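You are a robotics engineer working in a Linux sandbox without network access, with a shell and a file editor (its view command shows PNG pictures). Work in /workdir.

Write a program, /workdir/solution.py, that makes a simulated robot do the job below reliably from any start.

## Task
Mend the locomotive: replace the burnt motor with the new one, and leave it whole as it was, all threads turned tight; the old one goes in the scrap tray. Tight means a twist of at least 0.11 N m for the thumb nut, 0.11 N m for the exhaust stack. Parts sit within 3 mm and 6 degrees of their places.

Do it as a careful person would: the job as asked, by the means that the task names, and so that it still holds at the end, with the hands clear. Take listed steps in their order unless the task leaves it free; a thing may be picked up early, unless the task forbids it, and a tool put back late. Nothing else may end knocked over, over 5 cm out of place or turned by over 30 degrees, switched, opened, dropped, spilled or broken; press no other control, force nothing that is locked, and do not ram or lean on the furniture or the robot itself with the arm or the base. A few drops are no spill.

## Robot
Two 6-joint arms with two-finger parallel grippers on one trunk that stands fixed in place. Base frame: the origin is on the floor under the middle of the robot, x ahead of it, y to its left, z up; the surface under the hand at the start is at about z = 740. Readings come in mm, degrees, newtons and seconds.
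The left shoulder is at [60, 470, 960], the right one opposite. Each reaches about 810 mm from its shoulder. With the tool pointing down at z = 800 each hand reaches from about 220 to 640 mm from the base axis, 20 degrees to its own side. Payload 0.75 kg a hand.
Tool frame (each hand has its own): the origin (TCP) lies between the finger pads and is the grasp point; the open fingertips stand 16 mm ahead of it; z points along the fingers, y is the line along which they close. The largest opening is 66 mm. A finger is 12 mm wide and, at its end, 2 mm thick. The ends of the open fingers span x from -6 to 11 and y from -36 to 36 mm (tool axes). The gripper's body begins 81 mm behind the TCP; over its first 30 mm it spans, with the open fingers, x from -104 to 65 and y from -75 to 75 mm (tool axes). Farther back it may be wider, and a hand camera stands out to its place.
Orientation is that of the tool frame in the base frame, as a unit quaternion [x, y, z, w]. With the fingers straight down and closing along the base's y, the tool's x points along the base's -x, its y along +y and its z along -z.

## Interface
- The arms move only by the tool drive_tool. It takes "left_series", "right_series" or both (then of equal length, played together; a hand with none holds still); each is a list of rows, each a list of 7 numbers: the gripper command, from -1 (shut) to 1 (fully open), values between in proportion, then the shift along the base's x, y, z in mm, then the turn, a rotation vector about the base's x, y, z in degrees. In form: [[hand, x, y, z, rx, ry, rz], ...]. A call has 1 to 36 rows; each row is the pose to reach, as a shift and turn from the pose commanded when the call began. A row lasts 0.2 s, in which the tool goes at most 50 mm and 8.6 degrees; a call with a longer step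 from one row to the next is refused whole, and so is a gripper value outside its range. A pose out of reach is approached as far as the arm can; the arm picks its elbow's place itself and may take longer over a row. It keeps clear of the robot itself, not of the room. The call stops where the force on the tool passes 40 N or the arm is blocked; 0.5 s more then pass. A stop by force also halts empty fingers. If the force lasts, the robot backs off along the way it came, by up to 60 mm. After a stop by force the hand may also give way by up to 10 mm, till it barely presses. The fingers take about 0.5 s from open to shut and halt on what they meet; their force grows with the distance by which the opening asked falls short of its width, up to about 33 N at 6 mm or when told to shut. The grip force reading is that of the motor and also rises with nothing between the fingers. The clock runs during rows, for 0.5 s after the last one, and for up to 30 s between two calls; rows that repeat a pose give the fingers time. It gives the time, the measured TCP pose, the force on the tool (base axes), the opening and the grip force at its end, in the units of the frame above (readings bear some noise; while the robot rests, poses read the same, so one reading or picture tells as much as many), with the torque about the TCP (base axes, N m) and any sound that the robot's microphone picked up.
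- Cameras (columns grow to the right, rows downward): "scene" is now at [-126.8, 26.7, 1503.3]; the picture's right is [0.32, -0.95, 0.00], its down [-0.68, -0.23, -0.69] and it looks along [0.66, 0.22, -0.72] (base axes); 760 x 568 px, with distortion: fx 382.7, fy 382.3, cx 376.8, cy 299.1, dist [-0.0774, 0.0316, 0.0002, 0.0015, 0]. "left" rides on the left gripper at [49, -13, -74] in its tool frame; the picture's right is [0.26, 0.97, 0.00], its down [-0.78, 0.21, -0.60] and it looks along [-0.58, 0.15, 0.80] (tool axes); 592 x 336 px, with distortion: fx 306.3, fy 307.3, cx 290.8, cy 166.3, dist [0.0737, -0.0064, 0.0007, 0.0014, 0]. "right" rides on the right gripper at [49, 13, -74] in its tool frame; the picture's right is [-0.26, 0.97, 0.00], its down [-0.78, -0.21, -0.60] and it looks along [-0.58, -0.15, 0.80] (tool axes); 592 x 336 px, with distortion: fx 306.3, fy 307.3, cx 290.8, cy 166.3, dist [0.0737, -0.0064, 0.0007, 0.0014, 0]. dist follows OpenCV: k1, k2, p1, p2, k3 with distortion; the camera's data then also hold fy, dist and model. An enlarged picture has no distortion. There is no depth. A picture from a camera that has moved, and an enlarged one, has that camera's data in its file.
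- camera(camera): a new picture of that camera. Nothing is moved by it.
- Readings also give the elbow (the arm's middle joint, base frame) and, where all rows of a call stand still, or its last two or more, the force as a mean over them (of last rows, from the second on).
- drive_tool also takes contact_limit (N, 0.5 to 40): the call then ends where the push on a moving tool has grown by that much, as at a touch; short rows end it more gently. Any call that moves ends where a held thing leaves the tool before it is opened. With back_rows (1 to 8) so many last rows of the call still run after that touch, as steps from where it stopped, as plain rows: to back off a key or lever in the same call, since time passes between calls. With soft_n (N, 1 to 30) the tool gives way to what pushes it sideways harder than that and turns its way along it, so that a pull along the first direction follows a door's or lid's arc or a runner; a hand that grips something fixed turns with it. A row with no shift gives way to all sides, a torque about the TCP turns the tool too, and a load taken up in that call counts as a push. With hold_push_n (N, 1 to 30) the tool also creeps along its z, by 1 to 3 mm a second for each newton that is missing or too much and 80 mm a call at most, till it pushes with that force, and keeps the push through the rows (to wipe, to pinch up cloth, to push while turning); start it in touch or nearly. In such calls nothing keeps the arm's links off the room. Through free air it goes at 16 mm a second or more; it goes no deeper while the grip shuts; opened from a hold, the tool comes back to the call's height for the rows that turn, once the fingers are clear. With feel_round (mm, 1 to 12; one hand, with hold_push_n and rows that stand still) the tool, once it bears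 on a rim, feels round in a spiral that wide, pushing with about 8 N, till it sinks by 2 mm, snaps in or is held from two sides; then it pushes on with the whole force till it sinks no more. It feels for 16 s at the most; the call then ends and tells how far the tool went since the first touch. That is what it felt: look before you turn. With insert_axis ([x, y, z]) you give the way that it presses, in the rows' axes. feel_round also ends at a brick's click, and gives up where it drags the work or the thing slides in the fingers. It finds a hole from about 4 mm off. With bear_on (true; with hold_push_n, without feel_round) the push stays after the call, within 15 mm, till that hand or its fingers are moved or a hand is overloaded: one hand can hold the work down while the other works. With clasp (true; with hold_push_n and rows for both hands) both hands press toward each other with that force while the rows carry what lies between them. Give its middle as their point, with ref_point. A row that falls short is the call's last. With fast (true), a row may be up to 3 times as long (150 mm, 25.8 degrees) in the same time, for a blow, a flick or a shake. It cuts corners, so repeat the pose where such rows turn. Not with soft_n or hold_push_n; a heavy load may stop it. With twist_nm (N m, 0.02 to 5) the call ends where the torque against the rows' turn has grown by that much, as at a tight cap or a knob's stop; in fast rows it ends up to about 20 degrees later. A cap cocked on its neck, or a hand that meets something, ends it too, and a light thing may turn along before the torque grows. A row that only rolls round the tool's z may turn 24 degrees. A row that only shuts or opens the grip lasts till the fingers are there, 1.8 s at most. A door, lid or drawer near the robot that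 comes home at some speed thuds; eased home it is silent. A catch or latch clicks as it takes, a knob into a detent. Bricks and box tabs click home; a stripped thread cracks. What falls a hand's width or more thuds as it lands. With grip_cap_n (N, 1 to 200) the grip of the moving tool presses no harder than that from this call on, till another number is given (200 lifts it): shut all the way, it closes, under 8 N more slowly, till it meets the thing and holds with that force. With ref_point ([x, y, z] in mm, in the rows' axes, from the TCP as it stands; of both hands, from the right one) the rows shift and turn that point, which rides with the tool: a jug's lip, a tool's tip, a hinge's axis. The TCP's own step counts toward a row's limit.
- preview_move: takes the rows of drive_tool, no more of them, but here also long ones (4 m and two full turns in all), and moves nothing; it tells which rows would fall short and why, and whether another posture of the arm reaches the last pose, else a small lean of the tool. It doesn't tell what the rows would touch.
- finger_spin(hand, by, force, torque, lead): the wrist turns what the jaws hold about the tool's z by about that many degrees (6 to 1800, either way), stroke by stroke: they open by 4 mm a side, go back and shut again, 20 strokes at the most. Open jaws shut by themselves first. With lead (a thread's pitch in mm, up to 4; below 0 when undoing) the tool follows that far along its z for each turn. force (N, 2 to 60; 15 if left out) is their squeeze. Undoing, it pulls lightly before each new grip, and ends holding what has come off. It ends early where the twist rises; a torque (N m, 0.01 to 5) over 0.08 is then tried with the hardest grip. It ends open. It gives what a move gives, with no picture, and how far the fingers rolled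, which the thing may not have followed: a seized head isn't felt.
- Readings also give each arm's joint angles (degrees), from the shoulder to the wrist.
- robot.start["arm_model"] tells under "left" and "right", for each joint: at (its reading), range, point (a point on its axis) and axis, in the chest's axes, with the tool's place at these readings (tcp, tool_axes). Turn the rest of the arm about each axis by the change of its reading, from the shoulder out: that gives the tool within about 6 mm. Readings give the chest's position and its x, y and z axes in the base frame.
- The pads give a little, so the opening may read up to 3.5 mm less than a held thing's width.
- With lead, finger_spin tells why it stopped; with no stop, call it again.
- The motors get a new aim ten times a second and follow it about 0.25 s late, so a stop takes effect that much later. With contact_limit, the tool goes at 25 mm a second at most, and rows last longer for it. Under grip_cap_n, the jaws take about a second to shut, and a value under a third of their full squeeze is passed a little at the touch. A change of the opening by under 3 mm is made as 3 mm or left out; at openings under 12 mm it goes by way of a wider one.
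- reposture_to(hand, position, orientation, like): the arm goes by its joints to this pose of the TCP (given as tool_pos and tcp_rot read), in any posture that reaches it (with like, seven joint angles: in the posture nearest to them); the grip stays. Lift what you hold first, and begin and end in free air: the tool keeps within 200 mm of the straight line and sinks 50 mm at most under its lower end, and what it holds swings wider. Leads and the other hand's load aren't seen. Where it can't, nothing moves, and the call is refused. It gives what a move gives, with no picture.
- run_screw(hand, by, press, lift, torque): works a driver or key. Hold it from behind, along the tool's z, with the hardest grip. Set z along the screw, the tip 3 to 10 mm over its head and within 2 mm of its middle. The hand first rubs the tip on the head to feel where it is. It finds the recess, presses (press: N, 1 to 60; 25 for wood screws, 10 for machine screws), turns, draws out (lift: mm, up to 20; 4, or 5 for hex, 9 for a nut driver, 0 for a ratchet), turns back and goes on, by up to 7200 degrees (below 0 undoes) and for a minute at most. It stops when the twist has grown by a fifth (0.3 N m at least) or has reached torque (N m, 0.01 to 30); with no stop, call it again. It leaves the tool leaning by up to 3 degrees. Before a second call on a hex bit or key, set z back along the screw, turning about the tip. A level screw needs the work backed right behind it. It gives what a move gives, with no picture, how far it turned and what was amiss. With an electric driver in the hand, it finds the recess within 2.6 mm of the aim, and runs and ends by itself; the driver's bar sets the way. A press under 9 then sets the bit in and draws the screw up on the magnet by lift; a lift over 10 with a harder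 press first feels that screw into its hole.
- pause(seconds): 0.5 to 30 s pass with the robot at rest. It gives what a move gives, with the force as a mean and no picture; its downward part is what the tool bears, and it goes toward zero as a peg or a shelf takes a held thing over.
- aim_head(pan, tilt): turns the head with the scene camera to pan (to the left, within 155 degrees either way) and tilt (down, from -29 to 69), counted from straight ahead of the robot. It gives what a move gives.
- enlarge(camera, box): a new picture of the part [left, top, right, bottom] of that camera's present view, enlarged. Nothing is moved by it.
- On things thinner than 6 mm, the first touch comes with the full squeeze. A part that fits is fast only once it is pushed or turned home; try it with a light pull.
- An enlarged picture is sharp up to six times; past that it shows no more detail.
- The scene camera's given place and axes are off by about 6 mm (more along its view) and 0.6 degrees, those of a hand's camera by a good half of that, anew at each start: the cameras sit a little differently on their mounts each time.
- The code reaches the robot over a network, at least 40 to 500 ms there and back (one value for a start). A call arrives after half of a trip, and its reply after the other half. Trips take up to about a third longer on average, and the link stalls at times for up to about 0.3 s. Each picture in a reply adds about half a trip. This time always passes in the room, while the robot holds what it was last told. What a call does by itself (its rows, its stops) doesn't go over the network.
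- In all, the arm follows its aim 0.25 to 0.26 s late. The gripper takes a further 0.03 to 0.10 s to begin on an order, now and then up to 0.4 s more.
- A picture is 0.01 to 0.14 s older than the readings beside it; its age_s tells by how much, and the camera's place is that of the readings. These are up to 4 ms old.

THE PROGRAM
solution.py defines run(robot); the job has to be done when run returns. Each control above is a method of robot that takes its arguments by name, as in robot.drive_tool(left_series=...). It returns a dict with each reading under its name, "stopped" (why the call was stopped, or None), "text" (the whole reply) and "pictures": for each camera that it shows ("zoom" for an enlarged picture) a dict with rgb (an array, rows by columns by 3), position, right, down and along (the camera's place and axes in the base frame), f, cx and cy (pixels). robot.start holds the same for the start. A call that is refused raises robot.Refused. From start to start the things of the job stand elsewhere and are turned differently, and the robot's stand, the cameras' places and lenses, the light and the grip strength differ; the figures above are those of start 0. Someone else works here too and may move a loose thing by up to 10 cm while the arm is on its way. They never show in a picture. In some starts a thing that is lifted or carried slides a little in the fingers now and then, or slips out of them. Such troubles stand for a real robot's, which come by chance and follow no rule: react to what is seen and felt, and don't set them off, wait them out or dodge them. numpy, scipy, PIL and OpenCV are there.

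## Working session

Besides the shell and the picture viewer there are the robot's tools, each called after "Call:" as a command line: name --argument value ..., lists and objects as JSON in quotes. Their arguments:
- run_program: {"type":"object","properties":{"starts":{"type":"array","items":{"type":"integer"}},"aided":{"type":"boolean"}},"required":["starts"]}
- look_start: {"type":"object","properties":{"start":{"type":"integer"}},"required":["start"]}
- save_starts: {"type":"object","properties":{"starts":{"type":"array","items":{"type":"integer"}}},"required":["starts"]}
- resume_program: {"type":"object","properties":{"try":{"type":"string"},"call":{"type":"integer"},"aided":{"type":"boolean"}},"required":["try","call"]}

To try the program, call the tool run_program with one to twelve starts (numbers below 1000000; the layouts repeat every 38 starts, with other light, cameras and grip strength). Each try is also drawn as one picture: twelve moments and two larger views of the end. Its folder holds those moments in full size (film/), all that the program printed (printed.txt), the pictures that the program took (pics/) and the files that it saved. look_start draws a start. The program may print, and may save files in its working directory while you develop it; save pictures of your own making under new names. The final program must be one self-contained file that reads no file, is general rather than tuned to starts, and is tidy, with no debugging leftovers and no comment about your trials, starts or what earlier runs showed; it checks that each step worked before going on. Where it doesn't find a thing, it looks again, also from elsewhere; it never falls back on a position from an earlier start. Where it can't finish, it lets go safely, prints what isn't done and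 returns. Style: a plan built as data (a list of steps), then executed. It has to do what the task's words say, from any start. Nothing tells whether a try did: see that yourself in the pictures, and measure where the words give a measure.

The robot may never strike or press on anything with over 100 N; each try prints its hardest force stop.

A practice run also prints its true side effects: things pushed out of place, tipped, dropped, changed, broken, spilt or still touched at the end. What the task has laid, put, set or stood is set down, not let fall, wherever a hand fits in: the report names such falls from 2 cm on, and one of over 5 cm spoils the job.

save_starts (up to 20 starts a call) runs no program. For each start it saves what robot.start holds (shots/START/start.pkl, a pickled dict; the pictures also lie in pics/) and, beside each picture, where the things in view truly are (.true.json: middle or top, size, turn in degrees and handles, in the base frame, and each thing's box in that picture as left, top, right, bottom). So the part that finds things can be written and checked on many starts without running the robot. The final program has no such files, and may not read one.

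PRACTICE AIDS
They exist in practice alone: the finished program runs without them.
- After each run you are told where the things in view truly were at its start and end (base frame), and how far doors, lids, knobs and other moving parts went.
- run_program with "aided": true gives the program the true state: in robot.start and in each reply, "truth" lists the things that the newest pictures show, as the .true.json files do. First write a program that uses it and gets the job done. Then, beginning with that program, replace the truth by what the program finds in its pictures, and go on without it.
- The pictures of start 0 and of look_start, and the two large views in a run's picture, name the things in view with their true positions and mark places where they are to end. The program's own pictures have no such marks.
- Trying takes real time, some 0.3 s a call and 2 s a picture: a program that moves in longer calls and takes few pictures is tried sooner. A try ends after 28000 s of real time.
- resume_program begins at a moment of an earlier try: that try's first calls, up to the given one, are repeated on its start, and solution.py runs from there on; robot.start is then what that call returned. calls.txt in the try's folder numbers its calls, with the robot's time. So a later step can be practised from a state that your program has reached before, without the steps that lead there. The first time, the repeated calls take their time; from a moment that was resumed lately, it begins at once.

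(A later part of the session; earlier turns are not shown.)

```bash
cd /workdir && ls -la . dev
```

```text
.:
total 36
drwxr-xr-x  7 agent agent 4096 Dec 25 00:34 .
drwxr-xr-x 22 root  root  4096 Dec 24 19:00 ..
drwxr-xr-x  3 agent agent 4096 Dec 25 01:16 dev
drwxr-xr-x  2 agent agent 4096 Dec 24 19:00 pics
drwxr-xr-x 68 agent agent 4096 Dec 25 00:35 runs
drwxr-xr-x 22 agent agent 4096 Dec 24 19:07 shots
-rw-r--r--  1 agent agent  144 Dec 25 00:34 solution.py
drwxr-xr-x  3 agent agent 4096 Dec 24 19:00 start0

dev:
total 404
drwxr-xr-x 3 agent agent  4096 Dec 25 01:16 .
drwxr-xr-x 7 agent agent  4096 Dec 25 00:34 ..
drwxr-xr-x 2 agent agent  4096 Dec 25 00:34 __pycache__
-rw-r--r-- 1 agent agent 15915 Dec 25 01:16 arm.py
-rw-r--r-- 1 agent agent 12339 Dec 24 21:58 arm_old.py
-rw-r--r-- 1 agent agent 13328 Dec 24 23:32 arm_v1.py
-rw-r--r-- 1 agent agent 14119 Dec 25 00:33 arm_v2.py
-rw-r--r-- 1 agent agent 15827 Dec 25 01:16 arm_v3.py
-rw-r--r-- 1 agent agent  2948 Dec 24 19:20 ba.py
-rw-r--r-- 1 agent agent   908 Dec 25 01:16 build.py
-rw-r--r-- 1 agent agent   888 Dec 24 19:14 crop.py
-rw-r--r-- 1 agent agent  2118 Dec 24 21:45 dbg.py
-rw-r--r-- 1 agent agent  4412 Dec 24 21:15 ex.py
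-rw-r--r-- 1 agent agent  2360 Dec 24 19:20 fing_ba.py
-rw-r--r-- 1 agent agent  7124 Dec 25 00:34 harness.py
-rw-r--r-- 1 agent agent  1652 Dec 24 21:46 in_ba.py
-rw-r--r-- 1 agent agent 26247 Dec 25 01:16 job.py
-rw-r--r-- 1 agent agent 19196 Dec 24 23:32 job_v1.py
-rw-r--r-- 1 agent agent 25082 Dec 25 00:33 job_v2.py
-rw-r--r-- 1 agent agent 24948 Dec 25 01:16 job_v3.py
-rw-r--r-- 1 agent agent  1198 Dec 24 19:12 kin.py
-rw-r--r-- 1 agent agent  2073 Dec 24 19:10 lib0.py
-rw-r--r-- 1 agent agent  1988 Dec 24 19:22 loco_ba.py
-rw-r--r-- 1 agent agent  3624 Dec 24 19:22 model.py
-rw-r--r-- 1 agent agent  2313 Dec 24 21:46 model2.py
-rw-r--r-- 1 agent agent   714 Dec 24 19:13 mont.py
-rw-r--r-- 1 agent agent   813 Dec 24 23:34 off.py
-rw-r--r-- 1 agent agent  2135 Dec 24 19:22 par.pkl
-rw-r--r-- 1 agent agent  3195 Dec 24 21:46 par2.pkl
-rw-r--r-- 1 agent agent  8633 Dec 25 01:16 parts.py
-rw-r--r-- 1 agent agent  1659 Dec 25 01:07 resid.py
-rw-r--r-- 1 agent agent   386 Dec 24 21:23 shots.py
-rw-r--r-- 1 agent agent   144 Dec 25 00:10 sol_harness.py
-rw-r--r-- 1 agent agent   972 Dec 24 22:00 t_find.py
-rw-r--r-- 1 agent agent  2224 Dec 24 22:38 t_plan.py
-rw-r--r-- 1 agent agent  1985 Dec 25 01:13 t_stud.py
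-rw-r--r-- 1 agent agent   803 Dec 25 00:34 trace.py
-rw-r--r-- 1 agent agent 15161 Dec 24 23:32 vis.py
-rw-r--r-- 1 agent agent 16912 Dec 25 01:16 world.py
-rw-r--r-- 1 agent agent 12560 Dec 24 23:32 world_v1.py
-rw-r--r-- 1 agent agent 16916 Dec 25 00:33 world_v2.py
-rw-r--r-- 1 agent agent 16916 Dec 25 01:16 world_v3.py
```

```bash
cd /workdir && cat dev/job.py
```

```text
from world import *
import copy
import itertools


# ---------------------------------------------------------------- ways to move

REACH, FULL_REACH = 585.0, 595.0        # from shoulder to wrist: with ease, and at most
PITCHES = [sign * pitch for pitch in (0, 6, 12, 18, 26, 34, 42, 48, 56, 66, 78, 90) for sign in (1, -1)][1:]
STROKE = 153.0              # the last joint turns a thread from this angle to its opposite
SKEW = 0.955                # the angle between the tool's z and the line from the wrist to the pads
RESISTING, TIGHT, ENOUGH = 0.1, 0.21, 0.15      # N m: a thread begins to bear; it is tight; it will do where the fingers slip
FREE_HEIGHT = 4.5           # how far over its place a part rests on its thread's start
ATTEMPTS = 5


def lattice(x, y, z, spacing):
    axes = [np.linspace(low, high, math.ceil((high - low) / spacing) + 1) for low, high in (x, y, z)]
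    return np.stack(np.meshgrid(*axes), -1).reshape(-1, 3)


FINGER_POINTS = np.vstack([lattice(x, y, (z, z), 7) for z, x, y in (
    (16, (-0.5, 9.4), (0, 2)), (5, (-5, 12), (1, 7)), (-7, (-9, 14), (2, 12)), (-18, (-13, 17), (3, 17)),
    (-30, (-17, 19), (4, 22)), (-43, (-22, 25), (4, 46)), (-56, (-27, 27), (5, 46)), (-70, (-32, 26), (5, 45)))])
BODY_POINTS = np.vstack([lattice((-104, 65), (-75, 75), (z, z), 14) for z in (-81, -111)] + [lattice((30, 74), (-38, 38), (-74, -56), 18)])


def gripper_points(gap):
    return np.vstack([(FINGER_POINTS + (0, gap / 2, 0)) * (1, s, 1) for s in (-1, 1)] + [BODY_POINTS])


def box_distance(points, bounds):
    return np.linalg.norm(np.maximum(np.maximum(bounds[0] - points, points - bounds[1]), 0), axis=-1)


def rolled(grasp, angle):
    """A grasp turned about the line from the wrist to the pads."""
    return grasp @ twist(np.r_[0, 0, 0, rot((0, SKEW, 0)) @ (0, 0, angle)], PAD)


class Planner:
    """Chooses hands, grasps, resting places and ways."""

    def __init__(self, world):
        self.world = world
        self.care = 1.0         # scales the room that the gripper has to have

    def clearance(self, points, without=None):
        """How far each point is from the nearest thing."""
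        distances = [box_distance(points, bounds) for bounds in FIXED_BOXES] + [box_distance(apply(self.world.hands[0].frame, points), TRUNK)]
        distances += [box_distance(apply(inv(T), points), PARTS[name].bounds) for name, T in self.world.at.items() if name != without]
        return np.min(distances, axis=0)

    def allows(self, hand, tool, name, parking):
        """Whether the hand can open, close and lift the part at this pose: with room to spare for parking, else with a view of it."""
        part = PARTS[name]
        if abs(tool[2, 1]) > 0.25 or max(hand.stretch(tool), hand.stretch(raised(tool, part.lift))) > REACH:
            return False
        if not parking and (tool @ hand.mount)[2, 2] > -0.32:
            return False
        points = gripper_points(part.opening)
        if (self.clearance(apply(tool, points), name) < 0.01 + self.care * (0.14 if parking else 0.07) * (16 - points[:, 2])).any():
            return False
        try:
            return abs(hand.joints_for(tool)[5]) < 165 and hand.joints_for(raised(tool, part.lift + 40)) is not None
        except Trouble:
            return False

    def poses_allowed(self, hand, name, grasp, places, parking=False):
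        """Those poses of a part, at the first place that has any, in which the hand can hold it; the easiest first."""
        for place in places:
            poses = [T for T in turned(place, PARTS[name]) if self.allows(hand, T @ grasp, name, parking)]
            if poses:
                return sorted(poses, key=lambda T: abs(hand.joints_for(T @ grasp)[5]))
        return []

    def transfer(self, name, source, places):
        """The hand, the most upright grasp (a tool pose in the part's frame) and the part's two poses for a move, or None."""
        part = PARTS[name]
        tilts = [math.degrees(math.acos(min(1, T[2, 2]))) for T in (source, places[0])]
        for pitch in sorted(PITCHES, key=lambda pitch: max(abs(abs(pitch) - tilt) for tilt in tilts)):
            for hand in sorted(self.world.hands, key=lambda hand: np.linalg.norm(hand.shoulder - source[:3, 3])):
                for spin in part.spins:
                    grasp = pose((0, 0, part.hold), downward(spin) @ rot((0, pitch, 0))) @ pose(-PAD)
                    starts = self.poses_allowed(hand, name, grasp, [source])
                    ends = starts and self.poses_allowed(hand, name, grasp, places, places[0][2, 3] < OVER_BOARD)
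                    if ends:
                        return hand, grasp, starts[0], ends[0]
        return None

    def onto_stud(self, name, source):
        """The same for the move of a threaded part to its place, gripped for the first stroke."""
        hand, grasp = self.screwing(name)
        starts = self.poses_allowed(hand, name, rolled(grasp, -STROKE), [source])
        return (hand, rolled(grasp, -STROKE), starts[0], pose(PARTS[name].place)) if starts else None

    def stopover(self, name, plan_from):
        """A move to a spot on the board from which a plan can be made; else one that turns the part where it is for such a move."""
        source, spots = self.world.at[name], self.spots(name, 40)
        stands = [T for T in resting_poses(PARTS[name]) if T[2, 2] > 0.9][::3 if PARTS[name].likeness != ROUND else 1]
        good = list(itertools.islice((spot @ T for spot in spots for T in stands if plan_from(spot @ T)), 8))
        move = good and self.transfer(name, source, good)
        for T in (spot @ T for spot in spots[:8] for T in resting_poses(PARTS[name]) if T[2, 2] < 0.9):
            if move or not good:
                break
            move = self.transfer(name, T, good) and self.transfer(name, source, [T])
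        if not move:
            raise Trouble(f"no hand can move the {name}")
        return move

    def spots(self, name, spacing=15):
        """Places on the board for a part: the roomy ones first, and of those the near ones."""
        bounds = PARTS[name].bounds
        spots = lattice(np.add(BOARD_X, (12, -12)) - bounds[:, 0], np.add(BOARD_Y, (12, -12)) - bounds[:, 1], (BOARD_TOP, BOARD_TOP), spacing)
        others = [(FIXED_BOXES[1], 40), (FIXED_BOXES[2], 60 + 0.6 * bounds[1, 2])]
        for other, T in self.world.at.items():
            if other != name and other not in self.world.fitted:
                corners = apply(T, PARTS[other].shape.corners)
                tallest = max(bounds[1, 2], corners[:, 2].max() - BOARD_TOP)
                others.append((np.array([corners.min(0), corners.max(0)]), (60 if other in ("tray", "new motor") else 30) + 0.6 * tallest))
        room = np.min([box_distance(spots[:, :2], (area - bounds[::-1])[:, :2]) / wanted for area, wanted in others], axis=0)
        in_view = apply(self.world.hands[0].frame, spots)[:, 0] + bounds[0, 0] > TRUNK[1, 0] + 45
        cost = np.linalg.norm(spots - PARTS[name].place, axis=1) + 600 * np.maximum(1 - room, 0) + 0.5 * np.maximum(spots[:, 0], -60)
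        return [pose(spots[k]) for k in np.argsort(cost) if room[k] > 0.35 and in_view[k]]

    def spot_for(self, hand, name, grasp):
        """The part's pose at the best spot at which this grasp can stand it, or else lay it."""
        lying = [spot @ T for spot in self.spots(name, 40) for T in resting_poses(PARTS[name]) if T[2, 2] < 0.9]
        poses = self.poses_allowed(hand, name, grasp, self.spots(name) + lying, True)
        if not poses:
            raise Trouble(f"there is no room for the {name}")
        return poses[0]

    def screwing(self, name):
        """The hand for a threaded part, and its grasp in the middle of a stroke: upright, or leant as far as reach asks."""
        part = PARTS[name]
        hand = min(self.world.hands, key=lambda hand: np.linalg.norm(hand.shoulder - part.place))
        away = part.place - hand.shoulder
        for lean in np.arange(0, 15, 0.5):
            turn = downward(math.degrees(math.atan2(away[1], away[0]))) @ rot((0, -lean - SKEW, 0))
            grasp = pose((0, 0, part.hold + 0.12 * lean), turn) @ pose(-PAD)
            if hand.stretch(raised(pose(part.place) @ grasp, part.entry + 2)) < FULL_REACH:
                return hand, grasp
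        raise Trouble(f"no hand reaches the {name}")

    def way(self, hand, T):
        """The corners of the lowest way to T that goes up, across and down, clear of everything."""
        points = gripper_points(hand.gap)
        if self.world.held:
            _, name, grip = self.world.held
            points = np.vstack([points, apply(grip, lattice(*PARTS[name].bounds.T, 12))])
        start = hand.pose
        for level in np.arange(min(max(start[2, 3], T[2, 3]), 930), 1150, 15):
            up, over = (raised(end, max(0, level - end[2, 3])) for end in (start, T))
            path = hand.line(hand.joints_for(up), over, 18)
            if all(self.clearance(apply(hand.pose_at(q), points)).min() > 12 for q in path):
                return [corner for corner, end in ((up, start), (over, T)) if corner[2, 3] > end[2, 3] + 2] + [T]
        raise Trouble("there is no clear way")

    def viewpoint(self, hand, T, target):
        """The pose at or beside T from which the camera tells best where the target on the locomotive is."""
        view, rated = copy.copy(hand.last_view), []
        for shift in lattice((-65, 65), (-65, 65), (0, 0), 65):
            tool = pose(shift) @ T
            things = self.world.things(hand, tool)
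            view.pose = tool @ hand.mount
            points, normal, _, _ = outline(view, list(things.values()), [k for k, name in enumerate(things) if name in self.world.loco], 10)
            J = jacobian(view, points, normal, target) if len(points) else np.zeros((0, 6))
            doubt = math.sqrt(np.trace(np.linalg.inv(J.T @ J / 9 + np.eye(6) / 9)[:3, :3]))
            rated.append((doubt + 0.003 * np.linalg.norm(shift) + 0.2 * max(0, hand.stretch(tool) - FULL_REACH), tool))
        return min(rated, key=lambda r: r[0])[1]


# ---------------------------------------------------------------- the work

class Mender:
    """The steps of the job. Each of them can be taken up again from wherever it broke off."""

    def __init__(self, robot):
        self.troubles = (Trouble, robot.Refused)
        self.hands = [Hand(robot, name) for name in ("left", "right")]
        self.world = World(robot, self.hands)
        self.planner = Planner(self.world)
        self.undone = {name: 0.0 for name, part in PARTS.items() if part.thread}      # degrees from tight

    def travel(self, hand, T):
        for corner in self.planner.way(hand, T):
            hand.move(corner)

    def rest_pose(self, hand):
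        return inv(hand.frame) @ pose((330, 500 * hand.side, 1060), downward())

    def busy_hands(self):
        return [hand for hand in self.hands if np.linalg.norm(offset(hand.pose, self.rest_pose(hand))[:3]) > 40]

    def rest(self):
        for hand in self.busy_hands():
            self.travel(hand, self.rest_pose(hand))
            hand.restate()

    # ---- taking and leaving

    def take(self, hand, name, T, grasp):
        """Close the fingers on a part that is at T."""
        part, world = PARTS[name], self.world
        over = apply(T, part.shape.corners)[:, 2].max() - apply(T, (0, 0, part.hold))[2] + 26
        if abs(hand.gap - part.opening) > 3:
            hand.set_gap(part.opening)
        self.travel(hand, raised(T @ grasp, over))
        for _ in range(3):
            if name in world.fitted:
                world.take_bearings(hand)
            else:
                T = world.sight_loose(hand, hand.view(), name, T)
            miss = offset(hand.pose, raised(T @ grasp, over))
            if np.linalg.norm(miss[:2]) < 4 and np.linalg.norm(miss[3:]) < 1.2:
                break
            hand.move(raised(T @ grasp, over))
        world.at[name] = T
        goal = apply(T @ grasp, PAD)
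        hand.ease(goal + (0, 0, over - 8), PAD, 1.0, 0.1)
        hand.plumb(goal, PAD, 7)
        hand.ease(goal, PAD, 1.0, 0.5)
        hand.set_gap(0)
        if not -4 < hand.gap - part.width < 1.5:
            raise Trouble(f"the fingers did not close on the {name}")

    def pick_up(self, hand, name):
        """Lift a gripped part straight up, till it is clear."""
        world, start = self.world, hand.pose
        height = PARTS[name].lift if world.on_chassis(name) else 25
        world.held = hand, name, inv(start) @ world.at.pop(name)
        world.fitted.discard(name)
        hand.plumb(apply(start, PAD) + (0, 0, 16), PAD, 6)
        hand.move(raised(start, height), 12)

    def release(self, T):
        """Let go of the held part, which rests at T, and rise clear of it."""
        hand, name, _ = self.world.held
        self.world.held, self.world.at[name] = None, T
        self.withdraw(hand, name)

    def withdraw(self, hand, name):
        hand.restate()
        hand.set_gap(PARTS[name].opening)
        top = apply(self.world.at[name], PARTS[name].shape.corners)[:, 2].max()
        hand.move(raised(hand.pose, top - apply(hand.pose, PAD)[2] + 26), 10)

    def fetch(self, name, plan_from):
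        """Pick up a part as planned from where it is, if need be by way of a stopover; returns its planned end pose."""
        for _ in range(3):
            plan = plan_from(self.world.at[name])
            hand, grasp, start, end = plan or self.planner.stopover(name, plan_from)
            self.take(hand, name, start, grasp)
            self.pick_up(hand, name)
            if plan:
                return end
            self.set_down(end)
            self.rest()
            self.world.survey()
        raise Trouble(f"the {name} does not lie right for any hand")

    def set_down(self, T, onto=None):
        """Stand the held part at T, on the board or on a loose thing."""
        world = self.world
        hand, name, grip = world.held
        self.travel(hand, raised(T @ inv(grip), 30))
        view = hand.view()
        world.sight_held(view)
        if onto:
            world.sight_loose(hand, view, onto, world.at[onto])
        grip = world.held[2]
        hand.move(raised(T @ inv(grip), 7), 8)
        hand.press(3)
        if (hand.pose @ grip)[2, 3] > T[2, 3] + 6:
            raise Trouble(f"the {name} does not come down")
        self.release(T)

    def hover(self, T, height, within):
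        """Hold the part at this height over its place, where its pose is T."""
        for _ in range(3):
            hand, _, grip = self.world.held
            hand.move(raised(T @ inv(grip), height), 12)
            self.world.sight_over_place()
            miss = offset(hand.pose @ self.world.held[2], T)
            if np.linalg.norm(miss[:2]) < within and np.linalg.norm(miss[3:5]) < 1.8 and abs(miss[5]) < 0.3 * within:
                return

    def seat(self, T):
        """Bring the held part down onto its place, where its pose is T."""
        world = self.world
        hand, name, grip = world.held
        part = PARTS[name]
        key = apply(T, part.key)
        home = key + (0, 0, FREE_HEIGHT if part.thread else 0)
        self.travel(hand, self.planner.viewpoint(hand, raised(T @ inv(grip), part.lift), key))
        world.sight_held(world.take_bearings(hand))
        self.hover(T, part.lift, 4)
        for _ in range(3):
            self.hover(T, part.entry + 10, 2.5)
            point = apply(world.held[2], part.key)
            hand.ease(key + (0, 0, part.entry + 5), point, 0.35, 0.1)
            hand.plumb(home + (0, 0, 1), point, 3.5)
            hand.press(4)
            if apply(hand.pose, point)[2] > home[2] + 2.8:
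                hand.restate()
                hand.press(6, feel_round=3)
                hand.press(4)
            if apply(hand.pose, point)[2] < home[2] + 2.8:
                return
            hand.restate()
            hand.plumb(apply(hand.pose, point) + (0, 0, 10), point)
        raise Trouble(f"the {name} does not go home")

    # ---- threads

    def stroke(self, hand, name, angle, **options):
        """Turn the gripped part about its thread, as far as the last joint allows; positive angles tighten."""
        start = hand.rolled
        end = np.clip(start + angle, -STROKE - 5, STROKE + 5)
        try:
            hand.roll(np.add(PARTS[name].place, (0, 0, PARTS[name].hold)), end - start, 17, **options)
        finally:
            self.undone[name] = max(0, self.undone[name] + start - hand.rolled)

    def grip_thread(self, hand, name, grasp, angle):
        """Take a threaded part on its stud, rolled by this angle from the middle of the stroke."""
        part = PARTS[name]
        self.take(hand, name, raised(pose(part.place), 3.0 * min(1, self.undone[name] / part.thread)), rolled(grasp, angle))

    def regrip(self, hand, name, grasp, angle):
        """Let go, roll back over the part and take it anew."""
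        self.withdraw(hand, name)
        hand.roll(apply(hand.pose, PAD), angle - hand.rolled, 24)
        self.grip_thread(hand, name, grasp, angle)

    def unscrew(self, hand, name, grasp):
        """Turn a threaded part till it is free of its stud; the last stroke begins where the thread still holds."""
        part = PARTS[name]
        self.grip_thread(hand, name, grasp, STROKE)
        for _ in range(16):
            remaining = part.thread - self.undone[name]
            self.stroke(hand, name, -min(2 * STROKE, remaining if remaining > 40 else math.inf))
            if self.undone[name] > part.thread + 1.6 * STROKE and self.comes_off(hand, name):
                return
            self.regrip(hand, name, grasp, STROKE)
        raise Trouble(f"the {name} does not come off")

    def comes_off(self, hand, name):
        """Lift a little: whether the gripped part leaves the chassis behind. If not, it is set back."""
        start, grip = apply(hand.pose, PAD), inv(hand.pose) @ raised(pose(PARTS[name].place), FREE_HEIGHT)
        hand.plumb(start + (0, 0, 6), PAD, 3)
        try:
            if self.world.height_over_place(hand, name, grip) > FREE_HEIGHT + 2.5:
                self.world.at[name] = hand.pose @ grip
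                return True
        except Trouble as trouble:
            print(f"Unsure whether the {name} is free: {trouble}.")
        hand.plumb(start, PAD, 3.5)
        return False

    def tighten(self, hand, name, grasp):
        """Turn a threaded part on; whether it came tight."""
        running = [0.12]
        for _ in range(13):
            self.stroke(hand, name, 2 * STROKE, twist_nm=RESISTING)
            resists = hand.stopped or hand.torque > np.median(running) + RESISTING
            if not resists:
                running.append(hand.torque)
            self.regrip(hand, name, grasp, -STROKE)
            if resists:
                if self.nip_up(hand, name, np.median(running)):
                    return True
                self.regrip(hand, name, grasp, -STROKE)
        return False

    def nip_up(self, hand, name, running):
        """Turn on in small steps; whether the twist, less that of free running, grew to that of a tight thread."""
        peak = 0.0
        for step in range(16):
            self.stroke(hand, name, 4 if step < 3 else 8)
            torque = hand.torque - running
            peak = max(peak, torque)
            if peak > TIGHT or (peak > ENOUGH and torque < peak - 0.08):
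                return True
            if step > 5 and peak < 0.5 * RESISTING:
                break
        return peak > ENOUGH

    # ---- the steps

    def get_ready(self, _):
        for hand in self.busy_hands():
            hand.move(self.rest_pose(hand))
            hand.restate()
        self.world.find_loco()
        self.world.survey()
        for hand in self.hands:
            hand.set_gap(OPEN_GAP)
            self.travel(hand, pose((-150, 210 * hand.side, 900), downward()))
            self.world.calibrate(hand)
            for x, y, z, yaw in ((-130, 110, 960, -30), (-90, 40, 950, 0)):
                hand.move(pose((x, y * hand.side, z), downward(yaw * hand.side)))
                self.world.take_bearings(hand)
            self.rest()

    def set_aside(self, name):
        if not self.world.on_chassis(name):
            return
        spots = self.planner.spots(name)
        if name in self.undone and name in self.world.fitted:
            hand, grasp = self.planner.screwing(name)
            end = self.planner.spot_for(hand, name, rolled(grasp, -STROKE))
            self.unscrew(hand, name, grasp)
            self.pick_up(hand, name)
        else:
            end = self.fetch(name, lambda source: self.planner.transfer(name, source, spots))
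        self.set_down(end)

    def scrap(self, name):
        if "tray" not in self.world.at:
            self.look_for("tray")
        places = [self.world.at["tray"] @ pose((0, 0, TRAY_FLOOR))]
        if name not in self.world.scrapped:
            self.set_down(self.fetch(name, lambda source: self.planner.transfer(name, source, places)), "tray")
            self.rest()
        if not self.world.check_scrapped(name):
            raise Trouble(f"the {name} is not seen in the tray")

    def put_on(self, name):
        if name not in self.world.fitted:
            end = self.fetch(name, lambda source: self.planner.transfer(name, source, [pose(PARTS[name].place)]))
            self.seat(end)
            self.release(end)
            self.rest()
        if not self.world.check_fitted(name):
            raise Trouble(f"the {name} is not seen in its place")

    def screw_on(self, name):
        part, world = PARTS[name], self.world
        hand, grasp = self.planner.screwing(name)
        if name in world.fitted:
            self.grip_thread(hand, name, grasp, -STROKE)
        else:
            self.seat(self.fetch(name, lambda source: self.planner.onto_stud(name, source)))
            world.held, world.at[name], self.undone[name] = None, pose(part.place), part.thread
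            world.fitted.add(name)
        tight = self.tighten(hand, name, grasp)
        self.withdraw(hand, name)
        world.at[name] = pose(part.place)
        self.rest()
        if not tight or (self.undone[name] > 0.15 * part.thread and not world.check_fitted(name)):
            self.set_aside(name)
            raise Trouble(f"the {name} does not screw home")

    # ---- when things go wrong

    def look_for(self, name):
        """Search with the hands' cameras for a part that the scene camera does not show."""
        for hand in self.hands:
            for x, y, yaw in ((-60, 330, -90), (-150, 240, 0), (-150, 60, 0), (-60, 120, 90)):
                self.travel(hand, pose((x, y * hand.side, 990), downward(yaw * hand.side)))
                hand.set_gap(OPEN_GAP)
                if self.world.search([hand.view()], name):
                    return self.rest()
            self.rest()
        raise Trouble(f"the {name} is not to be found")

    def free_hands(self, name):
        """Stand a held part on the board, open the fingers and bring the hands to rest."""
        world = self.world
        if world.held and world.held[0].holds:
            hand, _, grip = world.held
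            hand.move(raised(hand.pose, PARTS[name].lift), 8)
            if "tray" not in world.at:
                world.survey()
            self.set_down(self.planner.spot_for(hand, name, inv(grip)))
        world.held = None
        for hand in self.busy_hands():
            hand.set_gap(PARTS[name].opening if name in PARTS else OPEN_GAP)
            hand.move(raised(hand.pose, 50), 12)
        self.rest()

    def recover(self, name):
        """Free the hands, and see anew where the part and all else is."""
        world = self.world
        self.free_hands(name)
        if name not in PARTS:
            return
        world.fitted.discard(name)
        world.survey()
        if name not in world.at and not (name == "burnt motor" and world.check_scrapped(name)):
            self.look_for(name)
        if name in self.undone and world.off_place(name) < 7:
            world.at[name] = pose(PARTS[name].place)
            world.fitted.add(name)
        elif name not in world.scrapped and world.off_place(name) < 4:
            world.check_fitted(name)

    def perform(self, action, name):
        """Do a step; after a trouble, sort things out and try again."""
        for attempt in range(ATTEMPTS):
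            self.planner.care = 0.6 ** attempt
            try:
                if attempt:
                    self.recover(name)
                if name in PARTS and name not in {*self.world.at, *self.world.scrapped}:
                    self.look_for(name)
                action(self, name)
                self.rest()
                return self.world.survey()
            except self.troubles as trouble:
                print(f"Trouble with the {name}: {trouble}.")
        raise Trouble(f"giving up on the {name}")

    def let_go(self, name):
        """Leave things safe: put down what is held, if need be where it is, and take the hands away."""
        for _ in range(2):
            try:
                return self.free_hands(name)
            except self.troubles:
                if self.world.held:
                    hand, self.world.held = self.world.held[0], None
                    hand.lower_till_touch()


PLAN = [
    (Mender.get_ready, "locomotive"),
    (Mender.set_aside, "cab"),
    (Mender.set_aside, "stack"),
    (Mender.set_aside, "bonnet"),
    (Mender.set_aside, "rear nut"),
    (Mender.set_aside, "front nut"),
    (Mender.set_aside, "ballast"),
    (Mender.scrap, "burnt motor"),
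    (Mender.put_on, "new motor"),
    (Mender.put_on, "ballast"),
    (Mender.screw_on, "front nut"),
    (Mender.screw_on, "rear nut"),
    (Mender.put_on, "bonnet"),
    (Mender.screw_on, "stack"),
    (Mender.put_on, "cab"),
]


def run(robot):
    mender = Mender(robot)
    for index, (action, name) in enumerate(PLAN):
        try:
            mender.perform(action, name)
        except Trouble:
            mender.let_go(name)
            print("Not done:", "; ".join(f"{action.__name__.replace('_', ' ')}: {name}" for action, name in PLAN[index:]))
            return
    print("The motor is replaced and the locomotive is whole again.")
```

```bash
cd /workdir && cat dev/arm.py
```

```text
from vis import *


# ---------------------------------------------------------------- arms

JOINTS = [0, 1, 3, 4, 5, 6]
CREEP = np.array([0.04, 0.04, 0.12, 0.4, 0.45, 0.04])      # share of its play that a joint makes up in one call
ERROR_SPREAD = np.array([0.7, 0.7, 0.7, 2.0, 1.6, 3.5, 8.0, 8.0, 4.0])
OPEN_GAP = 66.0
MISHAPS = ("force on the tool", "left the tool", "blocked")
PAD = np.array([3.5, 0.0, 10.0])                            # the point of the tool between the middles of the pads


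class Trouble(Exception):
    """A step did not go as it should."""


def downward(yaw=0.0, lean=(0, 0, 0)):
    """The tool pointing down, turned by yaw about the vertical and then leant by a rotation vector."""
    return rot(lean) @ rot((0, 0, yaw)) @ np.diag([-1.0, 1.0, -1.0])


def raised(T, height):
    return pose((0, 0, height)) @ T


class Chain:
    """The joints of one arm, from the robot's own model."""

    def __init__(self, start, name):
        model = start["arm_model"][name]
        chest = pose(start["chest position"], np.array(start["chest axes"]).T)
        self.zero = np.array(model["at"])[JOINTS]
        self.limits = np.array(model["range"])[JOINTS].T
        self.points = apply(chest, np.array(model["point"])[JOINTS])
        axes = np.array(model["axis"])[JOINTS] @ chest[:3, :3].T
        self.axes = axes / np.linalg.norm(axes, axis=1, keepdims=True)
        self.tool = chest @ pose(model["tcp"], Rotation.from_matrix(np.array(model["tool_axes"]).T).as_matrix())
        self.wrist = apply(inv(self.tool), self.points[4])
        self.length = np.linalg.norm(self.points[2] - self.points[1]) + np.linalg.norm(self.points[4] - self.points[2])

    def forward(self, q):
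        """The tool's pose, and its shift and turn for one degree of each joint."""
        T, axes, points = np.eye(4), [], []
        for axis, point, angle in zip(self.axes, self.points, q - self.zero):
            axes.append(T[:3, :3] @ axis)
            points.append(apply(T, point))
            T = T @ twist(np.r_[0, 0, 0, axis * angle], point)
        T = T @ self.tool
        axes = np.array(axes)
        return T, np.vstack([np.radians(np.cross(axes, T[:3, 3] - points)).T, axes.T])

    def stretch(self, T):
        """How far the wrist is from the shoulder with the tool at T."""
        return np.linalg.norm(apply(T, self.wrist) - self.points[1])

    def within_reach(self, T):
        """T, drawn toward the shoulder as far as the arm's length asks."""
        arm = apply(T, self.wrist) - self.points[1]
        return pose(arm * min(0, (self.length - 1.5) / np.linalg.norm(arm) - 1)) @ T

    def inverse(self, T, q):
        """The joint angles near q for this pose."""
        if self.stretch(T) < self.length - 0.2:
            for _ in range(40):
                now, J = self.forward(q)
                step = np.linalg.solve(J.T @ J + 1e-3 * np.eye(6), J.T @ offset(now, T))
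                q = q + step * min(1, 12 / (np.abs(step).max() + 1e-9))
                q[2] = max(q[2], 14.0)
                if np.abs(step).max() < 2e-3:
                    return q
        raise Trouble("a pose is out of reach")


class Hand:
    """One arm. Its poses are true poses in the work frame; what its camera sees of the work keeps them true."""

    def __init__(self, robot, name):
        self.robot, self.name = robot, name
        self.side = 1 if name == "left" else -1
        self.chain = Chain(robot.start, name)
        self.frame = np.eye(4)              # the work frame in the base frame
        axes = np.array([[0.2555, 0.9668, 0.0005], [-0.7757, 0.205, -0.5968], [-0.577, 0.1524, 0.8024]])
        axes *= np.outer((self.side, 1, 1), (1, self.side, 1))
        self.stated_mount = self.mount = pose((49, -13 * self.side, -74.2), Rotation.from_matrix(axes.T).as_matrix())
        self.error = np.zeros(9)            # joint offsets, then a shift
        self.doubt = np.diag(ERROR_SPREAD ** 2)
        self.slack = np.zeros(6)            # where each command lies within its joint's play
        self.grip = 1.0
        self.stopped = self.last_view = None
        self.q = np.array(robot.start[name + "_joint angles"])[JOINTS]
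        self.aim = self.read(robot.start)   # the commanded orientation

    def read(self, reply):
        """Take in the readings; returns the tool's orientation as read."""
        reading = pose(reply[self.name + "_tool_pos"], Rotation.from_quat(reply[self.name + "_tcp_rot"]).as_matrix())
        q = np.array(reply[self.name + "_joint angles"])[JOINTS]
        T, J = self.chain.forward(q)
        weighted = J.T * [4, 4, 4, 1, 1, 1]
        q = q + np.linalg.solve(weighted @ J + np.eye(6), weighted @ offset(T, reading))
        travel = min(np.linalg.norm((q - self.q)[:5]) + 0.2 * abs(q[5] - self.q[5]), 40)
        self.doubt = self.doubt + np.diag(np.r_[[0.001] * 6, [0.03] * 3] * travel)
        self.q = self.last_read = q
        self.gap = reply[self.name + "_finger_gap"]
        self.torque = -reading[:3, 2] @ reply[self.name + "_moment"]          # against a roll that tightens
        return reading[:3, :3]

    def view(self):
        """A picture of the hand's camera."""
        view = self.last_view = View(self.robot.camera(camera=self.name)["pictures"][self.name])
        self.q = self.chain.inverse(view.pose @ inv(self.stated_mount), self.q)
        view.pose = self.pose @ self.mount
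        return view

    def pose_at(self, q):
        return inv(self.frame) @ pose(self.error[6:]) @ self.chain.forward(q + self.error[:6])[0]

    @property
    def pose(self):
        return self.pose_at(self.q)

    @property
    def holds(self):
        return self.grip == -1 and self.gap > 8

    @property
    def rolled(self):
        """How far the last joint has turned the tool about its z."""
        return -self.side * self.q[5]

    @property
    def shoulder(self):
        return apply(inv(self.frame), self.chain.points[1] + self.error[6:])

    def stretch(self, T):
        return np.linalg.norm(apply(T, self.chain.wrist) - self.shoulder)

    def joints_for(self, T):
        """The joint readings for a pose, drawn in to the arm's reach."""
        T = self.chain.within_reach(pose(-self.error[6:]) @ self.frame @ T)
        q = self.chain.inverse(T, self.q + self.error[:6]) - self.error[:6]
        q[5] = (q[5] + 180) % 360 - 180
        if (q < self.chain.limits[0] + 2).any() or (q > self.chain.limits[1] - 2).any():
            raise Trouble("a pose is past a joint's limit")
        return q

    def sensitivity(self):
        """How the tool's shift and turn depend on the errors."""
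        return np.kron(np.eye(2), self.frame[:3, :3].T) @ np.c_[self.chain.forward(self.q + self.error[:6])[1], np.eye(6)[:, :3]]

    def pose_doubt(self):
        """The covariance of the tool's shift and turn."""
        H = self.sensitivity()
        return H @ self.doubt @ H.T

    def learn(self, T, info):
        """Take in that the tool is seen at T; info weighs the shift and turn about the TCP."""
        noise = np.linalg.inv(info + 1e-4 * np.eye(6)) + np.diag([0.1] * 3 + [0.05] * 3) ** 2
        H = self.sensitivity()
        gain = self.doubt @ H.T @ np.linalg.inv(H @ self.doubt @ H.T + noise)
        goal = twist(H @ gain @ offset(self.pose, T), self.pose[:3, 3]) @ self.pose
        for aim in (T, goal):
            self.error += gain @ offset(self.pose, aim)
        self.doubt = self.doubt - gain @ H @ self.doubt

    def friction(self, q):
        """For each joint: its command less its reading without friction, and how far friction holds it back (degrees)."""
        reach = 0.306 * math.sin(math.radians(q[1] + 11.2)) + 0.3 * math.sin(math.radians(q[1] + q[2]))
        return np.array([0, -0.15 - 2.05 * reach, -0.55, 0, 0, 0]), np.array([0.33, 0.2 + 1.2 * reach, 0.55, 0.2, 0.24, 0.32])

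    def command(self):
        """The joint angles that are commanded now, and the part of them that the model of friction does not explain."""
        q = self.q + self.friction(self.q)[0] + self.slack
        T, J = self.chain.forward(q)
        rest = np.r_[0, 0, 0, np.linalg.solve(J[3:, 3:], rotvec(self.aim @ T[:3, :3].T))]
        return q + rest, rest

    def restate(self):
        """Command the present pose outright: the arm stops pushing, and its command is known exactly."""
        T = self.chain.forward(self.q + self.friction(self.q)[0])[0]
        try:
            self.read(self.robot.reposture_to(hand=self.name, position=T[:3, 3].tolist(), like=np.insert(self.q, 2, 0).tolist(),
                                              orientation=Rotation.from_matrix(T[:3, :3]).as_quat().tolist()))
            self.aim, self.slack = T[:3, :3], np.zeros(6)
        except self.robot.Refused as refusal:
            print(f"The {self.name} arm keeps its command: {refusal}")

    def drive(self, rows, slack, **options):
        """Run the rows, and note where the commands now lie in their play; slack is where they would if no joint had moved."""
        before = self.last_read
        reply = self.robot.drive_tool(**{self.name + "_series": [[self.grip, *map(float, row)] for row in rows]}, **options)
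        orientation = self.read(reply)
        self.aim = rot(rows[-1][3:]) @ self.aim
        went = self.q - before
        sag, play = self.friction(self.q)
        edge = play * (1 - CREEP)
        sliding = (np.abs(went) > CREEP * play + 0.1) & (went * (slack - went) > -0.1 * np.abs(went))
        self.slack = np.where(sliding, np.sign(went) * edge, np.clip(slack - went, -edge, edge))
        why = reply["stopped"] or ""
        if "now the measured" in why:
            self.aim, self.slack = orientation, np.clip(-sag, -edge, edge)
            self.restate()
        if any(mishap in why for mishap in MISHAPS):
            raise Trouble(why)
        if self.grip == -1 and not self.holds:
            raise Trouble("the fingers hold nothing")
        return reply

    def follow(self, path, **options):
        """Drive along joint readings; returns how many of them one call took. A joint that is to move gets its play on top."""
        at, slack, run, rows, count = self.q, self.slack, np.zeros(6), [], 0
        command, rest = self.command()
        origin = last = self.chain.forward(command)[0]
        for q in path:
            sag, play = self.friction(q)
            lead = np.where(np.abs(q - at) > 0.1, np.sign(q - at) * play * (1 - CREEP), np.clip(slack + q - at, -play, play))
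            T = self.chain.forward(q + sag + lead + rest)[0]
            step = offset(last, T)
            parts = math.ceil(max(np.linalg.norm(step[:3]) / 49, np.linalg.norm(step[3:]) / (25.6 if options.get("fast") else 8.55), 1e-9))
            if len(rows) + parts > 36:
                break
            rows += [offset(origin, twist(step * (k + 1) / parts, last[:3, 3]) @ last) for k in range(parts)]
            run = np.where(run * (q - at) > 0, run, 0) + q - at         # how far each joint has gone since it turned round
            at, slack, last, count = q, lead, T, count + 1
        self.stopped = self.drive(rows, at - self.q + slack, **options)["stopped"]
        if not self.stopped:
            short = at - self.q
            self.slack = np.where((run - short) * np.sign(run) > 0.3, slack, 0.5 * (slack + np.clip(slack + short, -play, play)))
        return count

    def line(self, q, T, step=35.0, turn=7.0):
        """Joint readings along the straight way from q to T; the last joint turns the way round that its range allows."""
        goal = self.joints_for(T)
        start, end = (self.chain.forward(np.r_[joints[:5], 0])[0] for joints in (q, goal))
        way, first, roll = offset(start, end), q[5], goal[5] - q[5]
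        swing = np.linalg.norm(way[3:] + (0, 0, self.side * roll))
        count = math.ceil(max(np.linalg.norm(way[:3]) / step, swing / turn, abs(roll) / 12, 1e-9))
        q, path = np.r_[q[:5], 0], []
        for share in np.arange(1, count + 1) / count:
            q = self.chain.inverse(self.chain.within_reach(twist(way * share, start[:3, 3]) @ start), q)
            path.append(np.r_[q[:5], q[5] + first + share * roll])
        return path

    def move(self, T, step=35.0):
        """Go straight to T, by at most `step` in each row."""
        path = self.line(self.q, T, step)
        while path:
            path = path[self.follow(path):]

    def steer(self, goal, point, depth=0.4):
        """One short shift that takes a point of the tool to the goal in spite of friction; depth weighs a miss in height.

        The arm takes turns only in coarse steps, so fine work is done with shifts alone.
        """
        T, J = self.chain.forward(self.q)
        lever = J[:3] + np.radians(np.cross(J[3:].T, T[:3, :3] @ point)).T
        changes = np.linalg.inv(J)[:, :3]
        way = self.frame[:3, :3] @ (goal - apply(self.pose, point))
        play = self.friction(self.q)[1]
        grid = np.stack(np.meshgrid(*[np.linspace(-1, 1, 11)] * 3), -1).reshape(-1, 3) * (0.5, 1, 1) @ (changes @ np.linalg.inv(changes[:3])).T
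        best, bend = changes @ way, 0
        for span in (1.8, 1.0, 0.3, 0.08, 0.02):
            slack = self.slack + best + grid * span
            went = slack - (1 - CREEP) * np.clip(slack, -play, play)
            miss = went @ lever.T + bend - way
            miss[:, 2] *= depth + 0.03 * np.abs(miss[:, 2])
            taken_up = slack - went - self.slack
            k = np.argmin((miss ** 2).sum(1) + (taken_up[:, :3] ** 2) @ (0.15, 0.15, 0.3))
            best = best + grid[k] * span
            bend = apply(self.chain.forward(self.q + went[k])[0], point) - apply(T, point) - lever @ went[k]
        command = self.command()[0]
        shift = offset(self.chain.forward(command)[0], self.chain.forward(command + best)[0]) * (1, 1, 1, 0, 0, 0)
        count = min(36, math.ceil(np.linalg.norm(shift) / 4 + 1e-9))
        self.drive([shift * (k + 1) / count for k in range(count)], self.slack + best)

    def ease(self, goal, point, within=0.4, depth=0.25, tries=6):
        """Steer till a point of the tool is that near the goal."""
        for tried in range(tries):
            miss = apply(self.pose, point) - goal
            if np.linalg.norm(miss * (1, 1, depth)) < within:
                return
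            if np.linalg.norm(miss * (1, 1, 0.3)) > (6 if tried else 12):
                raise Trouble("the hand is held off its aim")
            self.steer(goal, point, depth)

    def plumb(self, goal, point, step=5.0):
        """Take a point of the tool straight up or down to the goal, or till it is held up."""
        height = apply(self.pose, point)[2] - goal[2]
        for rest in np.linspace(height, 0, math.ceil(abs(height) / step) + 1)[1:]:
            self.steer(goal + (0, 0, rest), point, 0.6)
            if apply(self.pose, point)[2] > goal[2] + rest + 4:
                return

    def press(self, force, **options):
        """Sink till the tool bears down with this force."""
        return self.drive([np.zeros(6)] * 6, self.slack, hold_push_n=force, insert_axis=[0, 0, -1], **options)

    def lower_till_touch(self):
        rows = [[self.grip, 0, 0, -5.0 * k, 0, 0, 0] for k in range(1, 37)]
        self.read(self.robot.drive_tool(**{self.name + "_series": rows}, contact_limit=10))

    def roll(self, centre, angle, step, **options):
        """Turn the tool about the line from the wrist to the centre, which leaves the big joints at rest."""
        T = self.pose
        axis = centre - apply(T, self.chain.wrist)
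        turns = np.linspace(0, angle, math.ceil(abs(angle) / step) + 1)[1:, None] * axis / np.linalg.norm(axis)
        path = [np.r_[self.q[:3], self.joints_for(twist(np.r_[0, 0, 0, turn], centre) @ T)[3:]] for turn in turns]
        self.follow(path, fast=True, **options)

    def set_gap(self, gap):
        self.grip = float(np.clip(2 * gap / OPEN_GAP - 1, -1, 1))
        self.drive([np.zeros(6)], self.slack)
```

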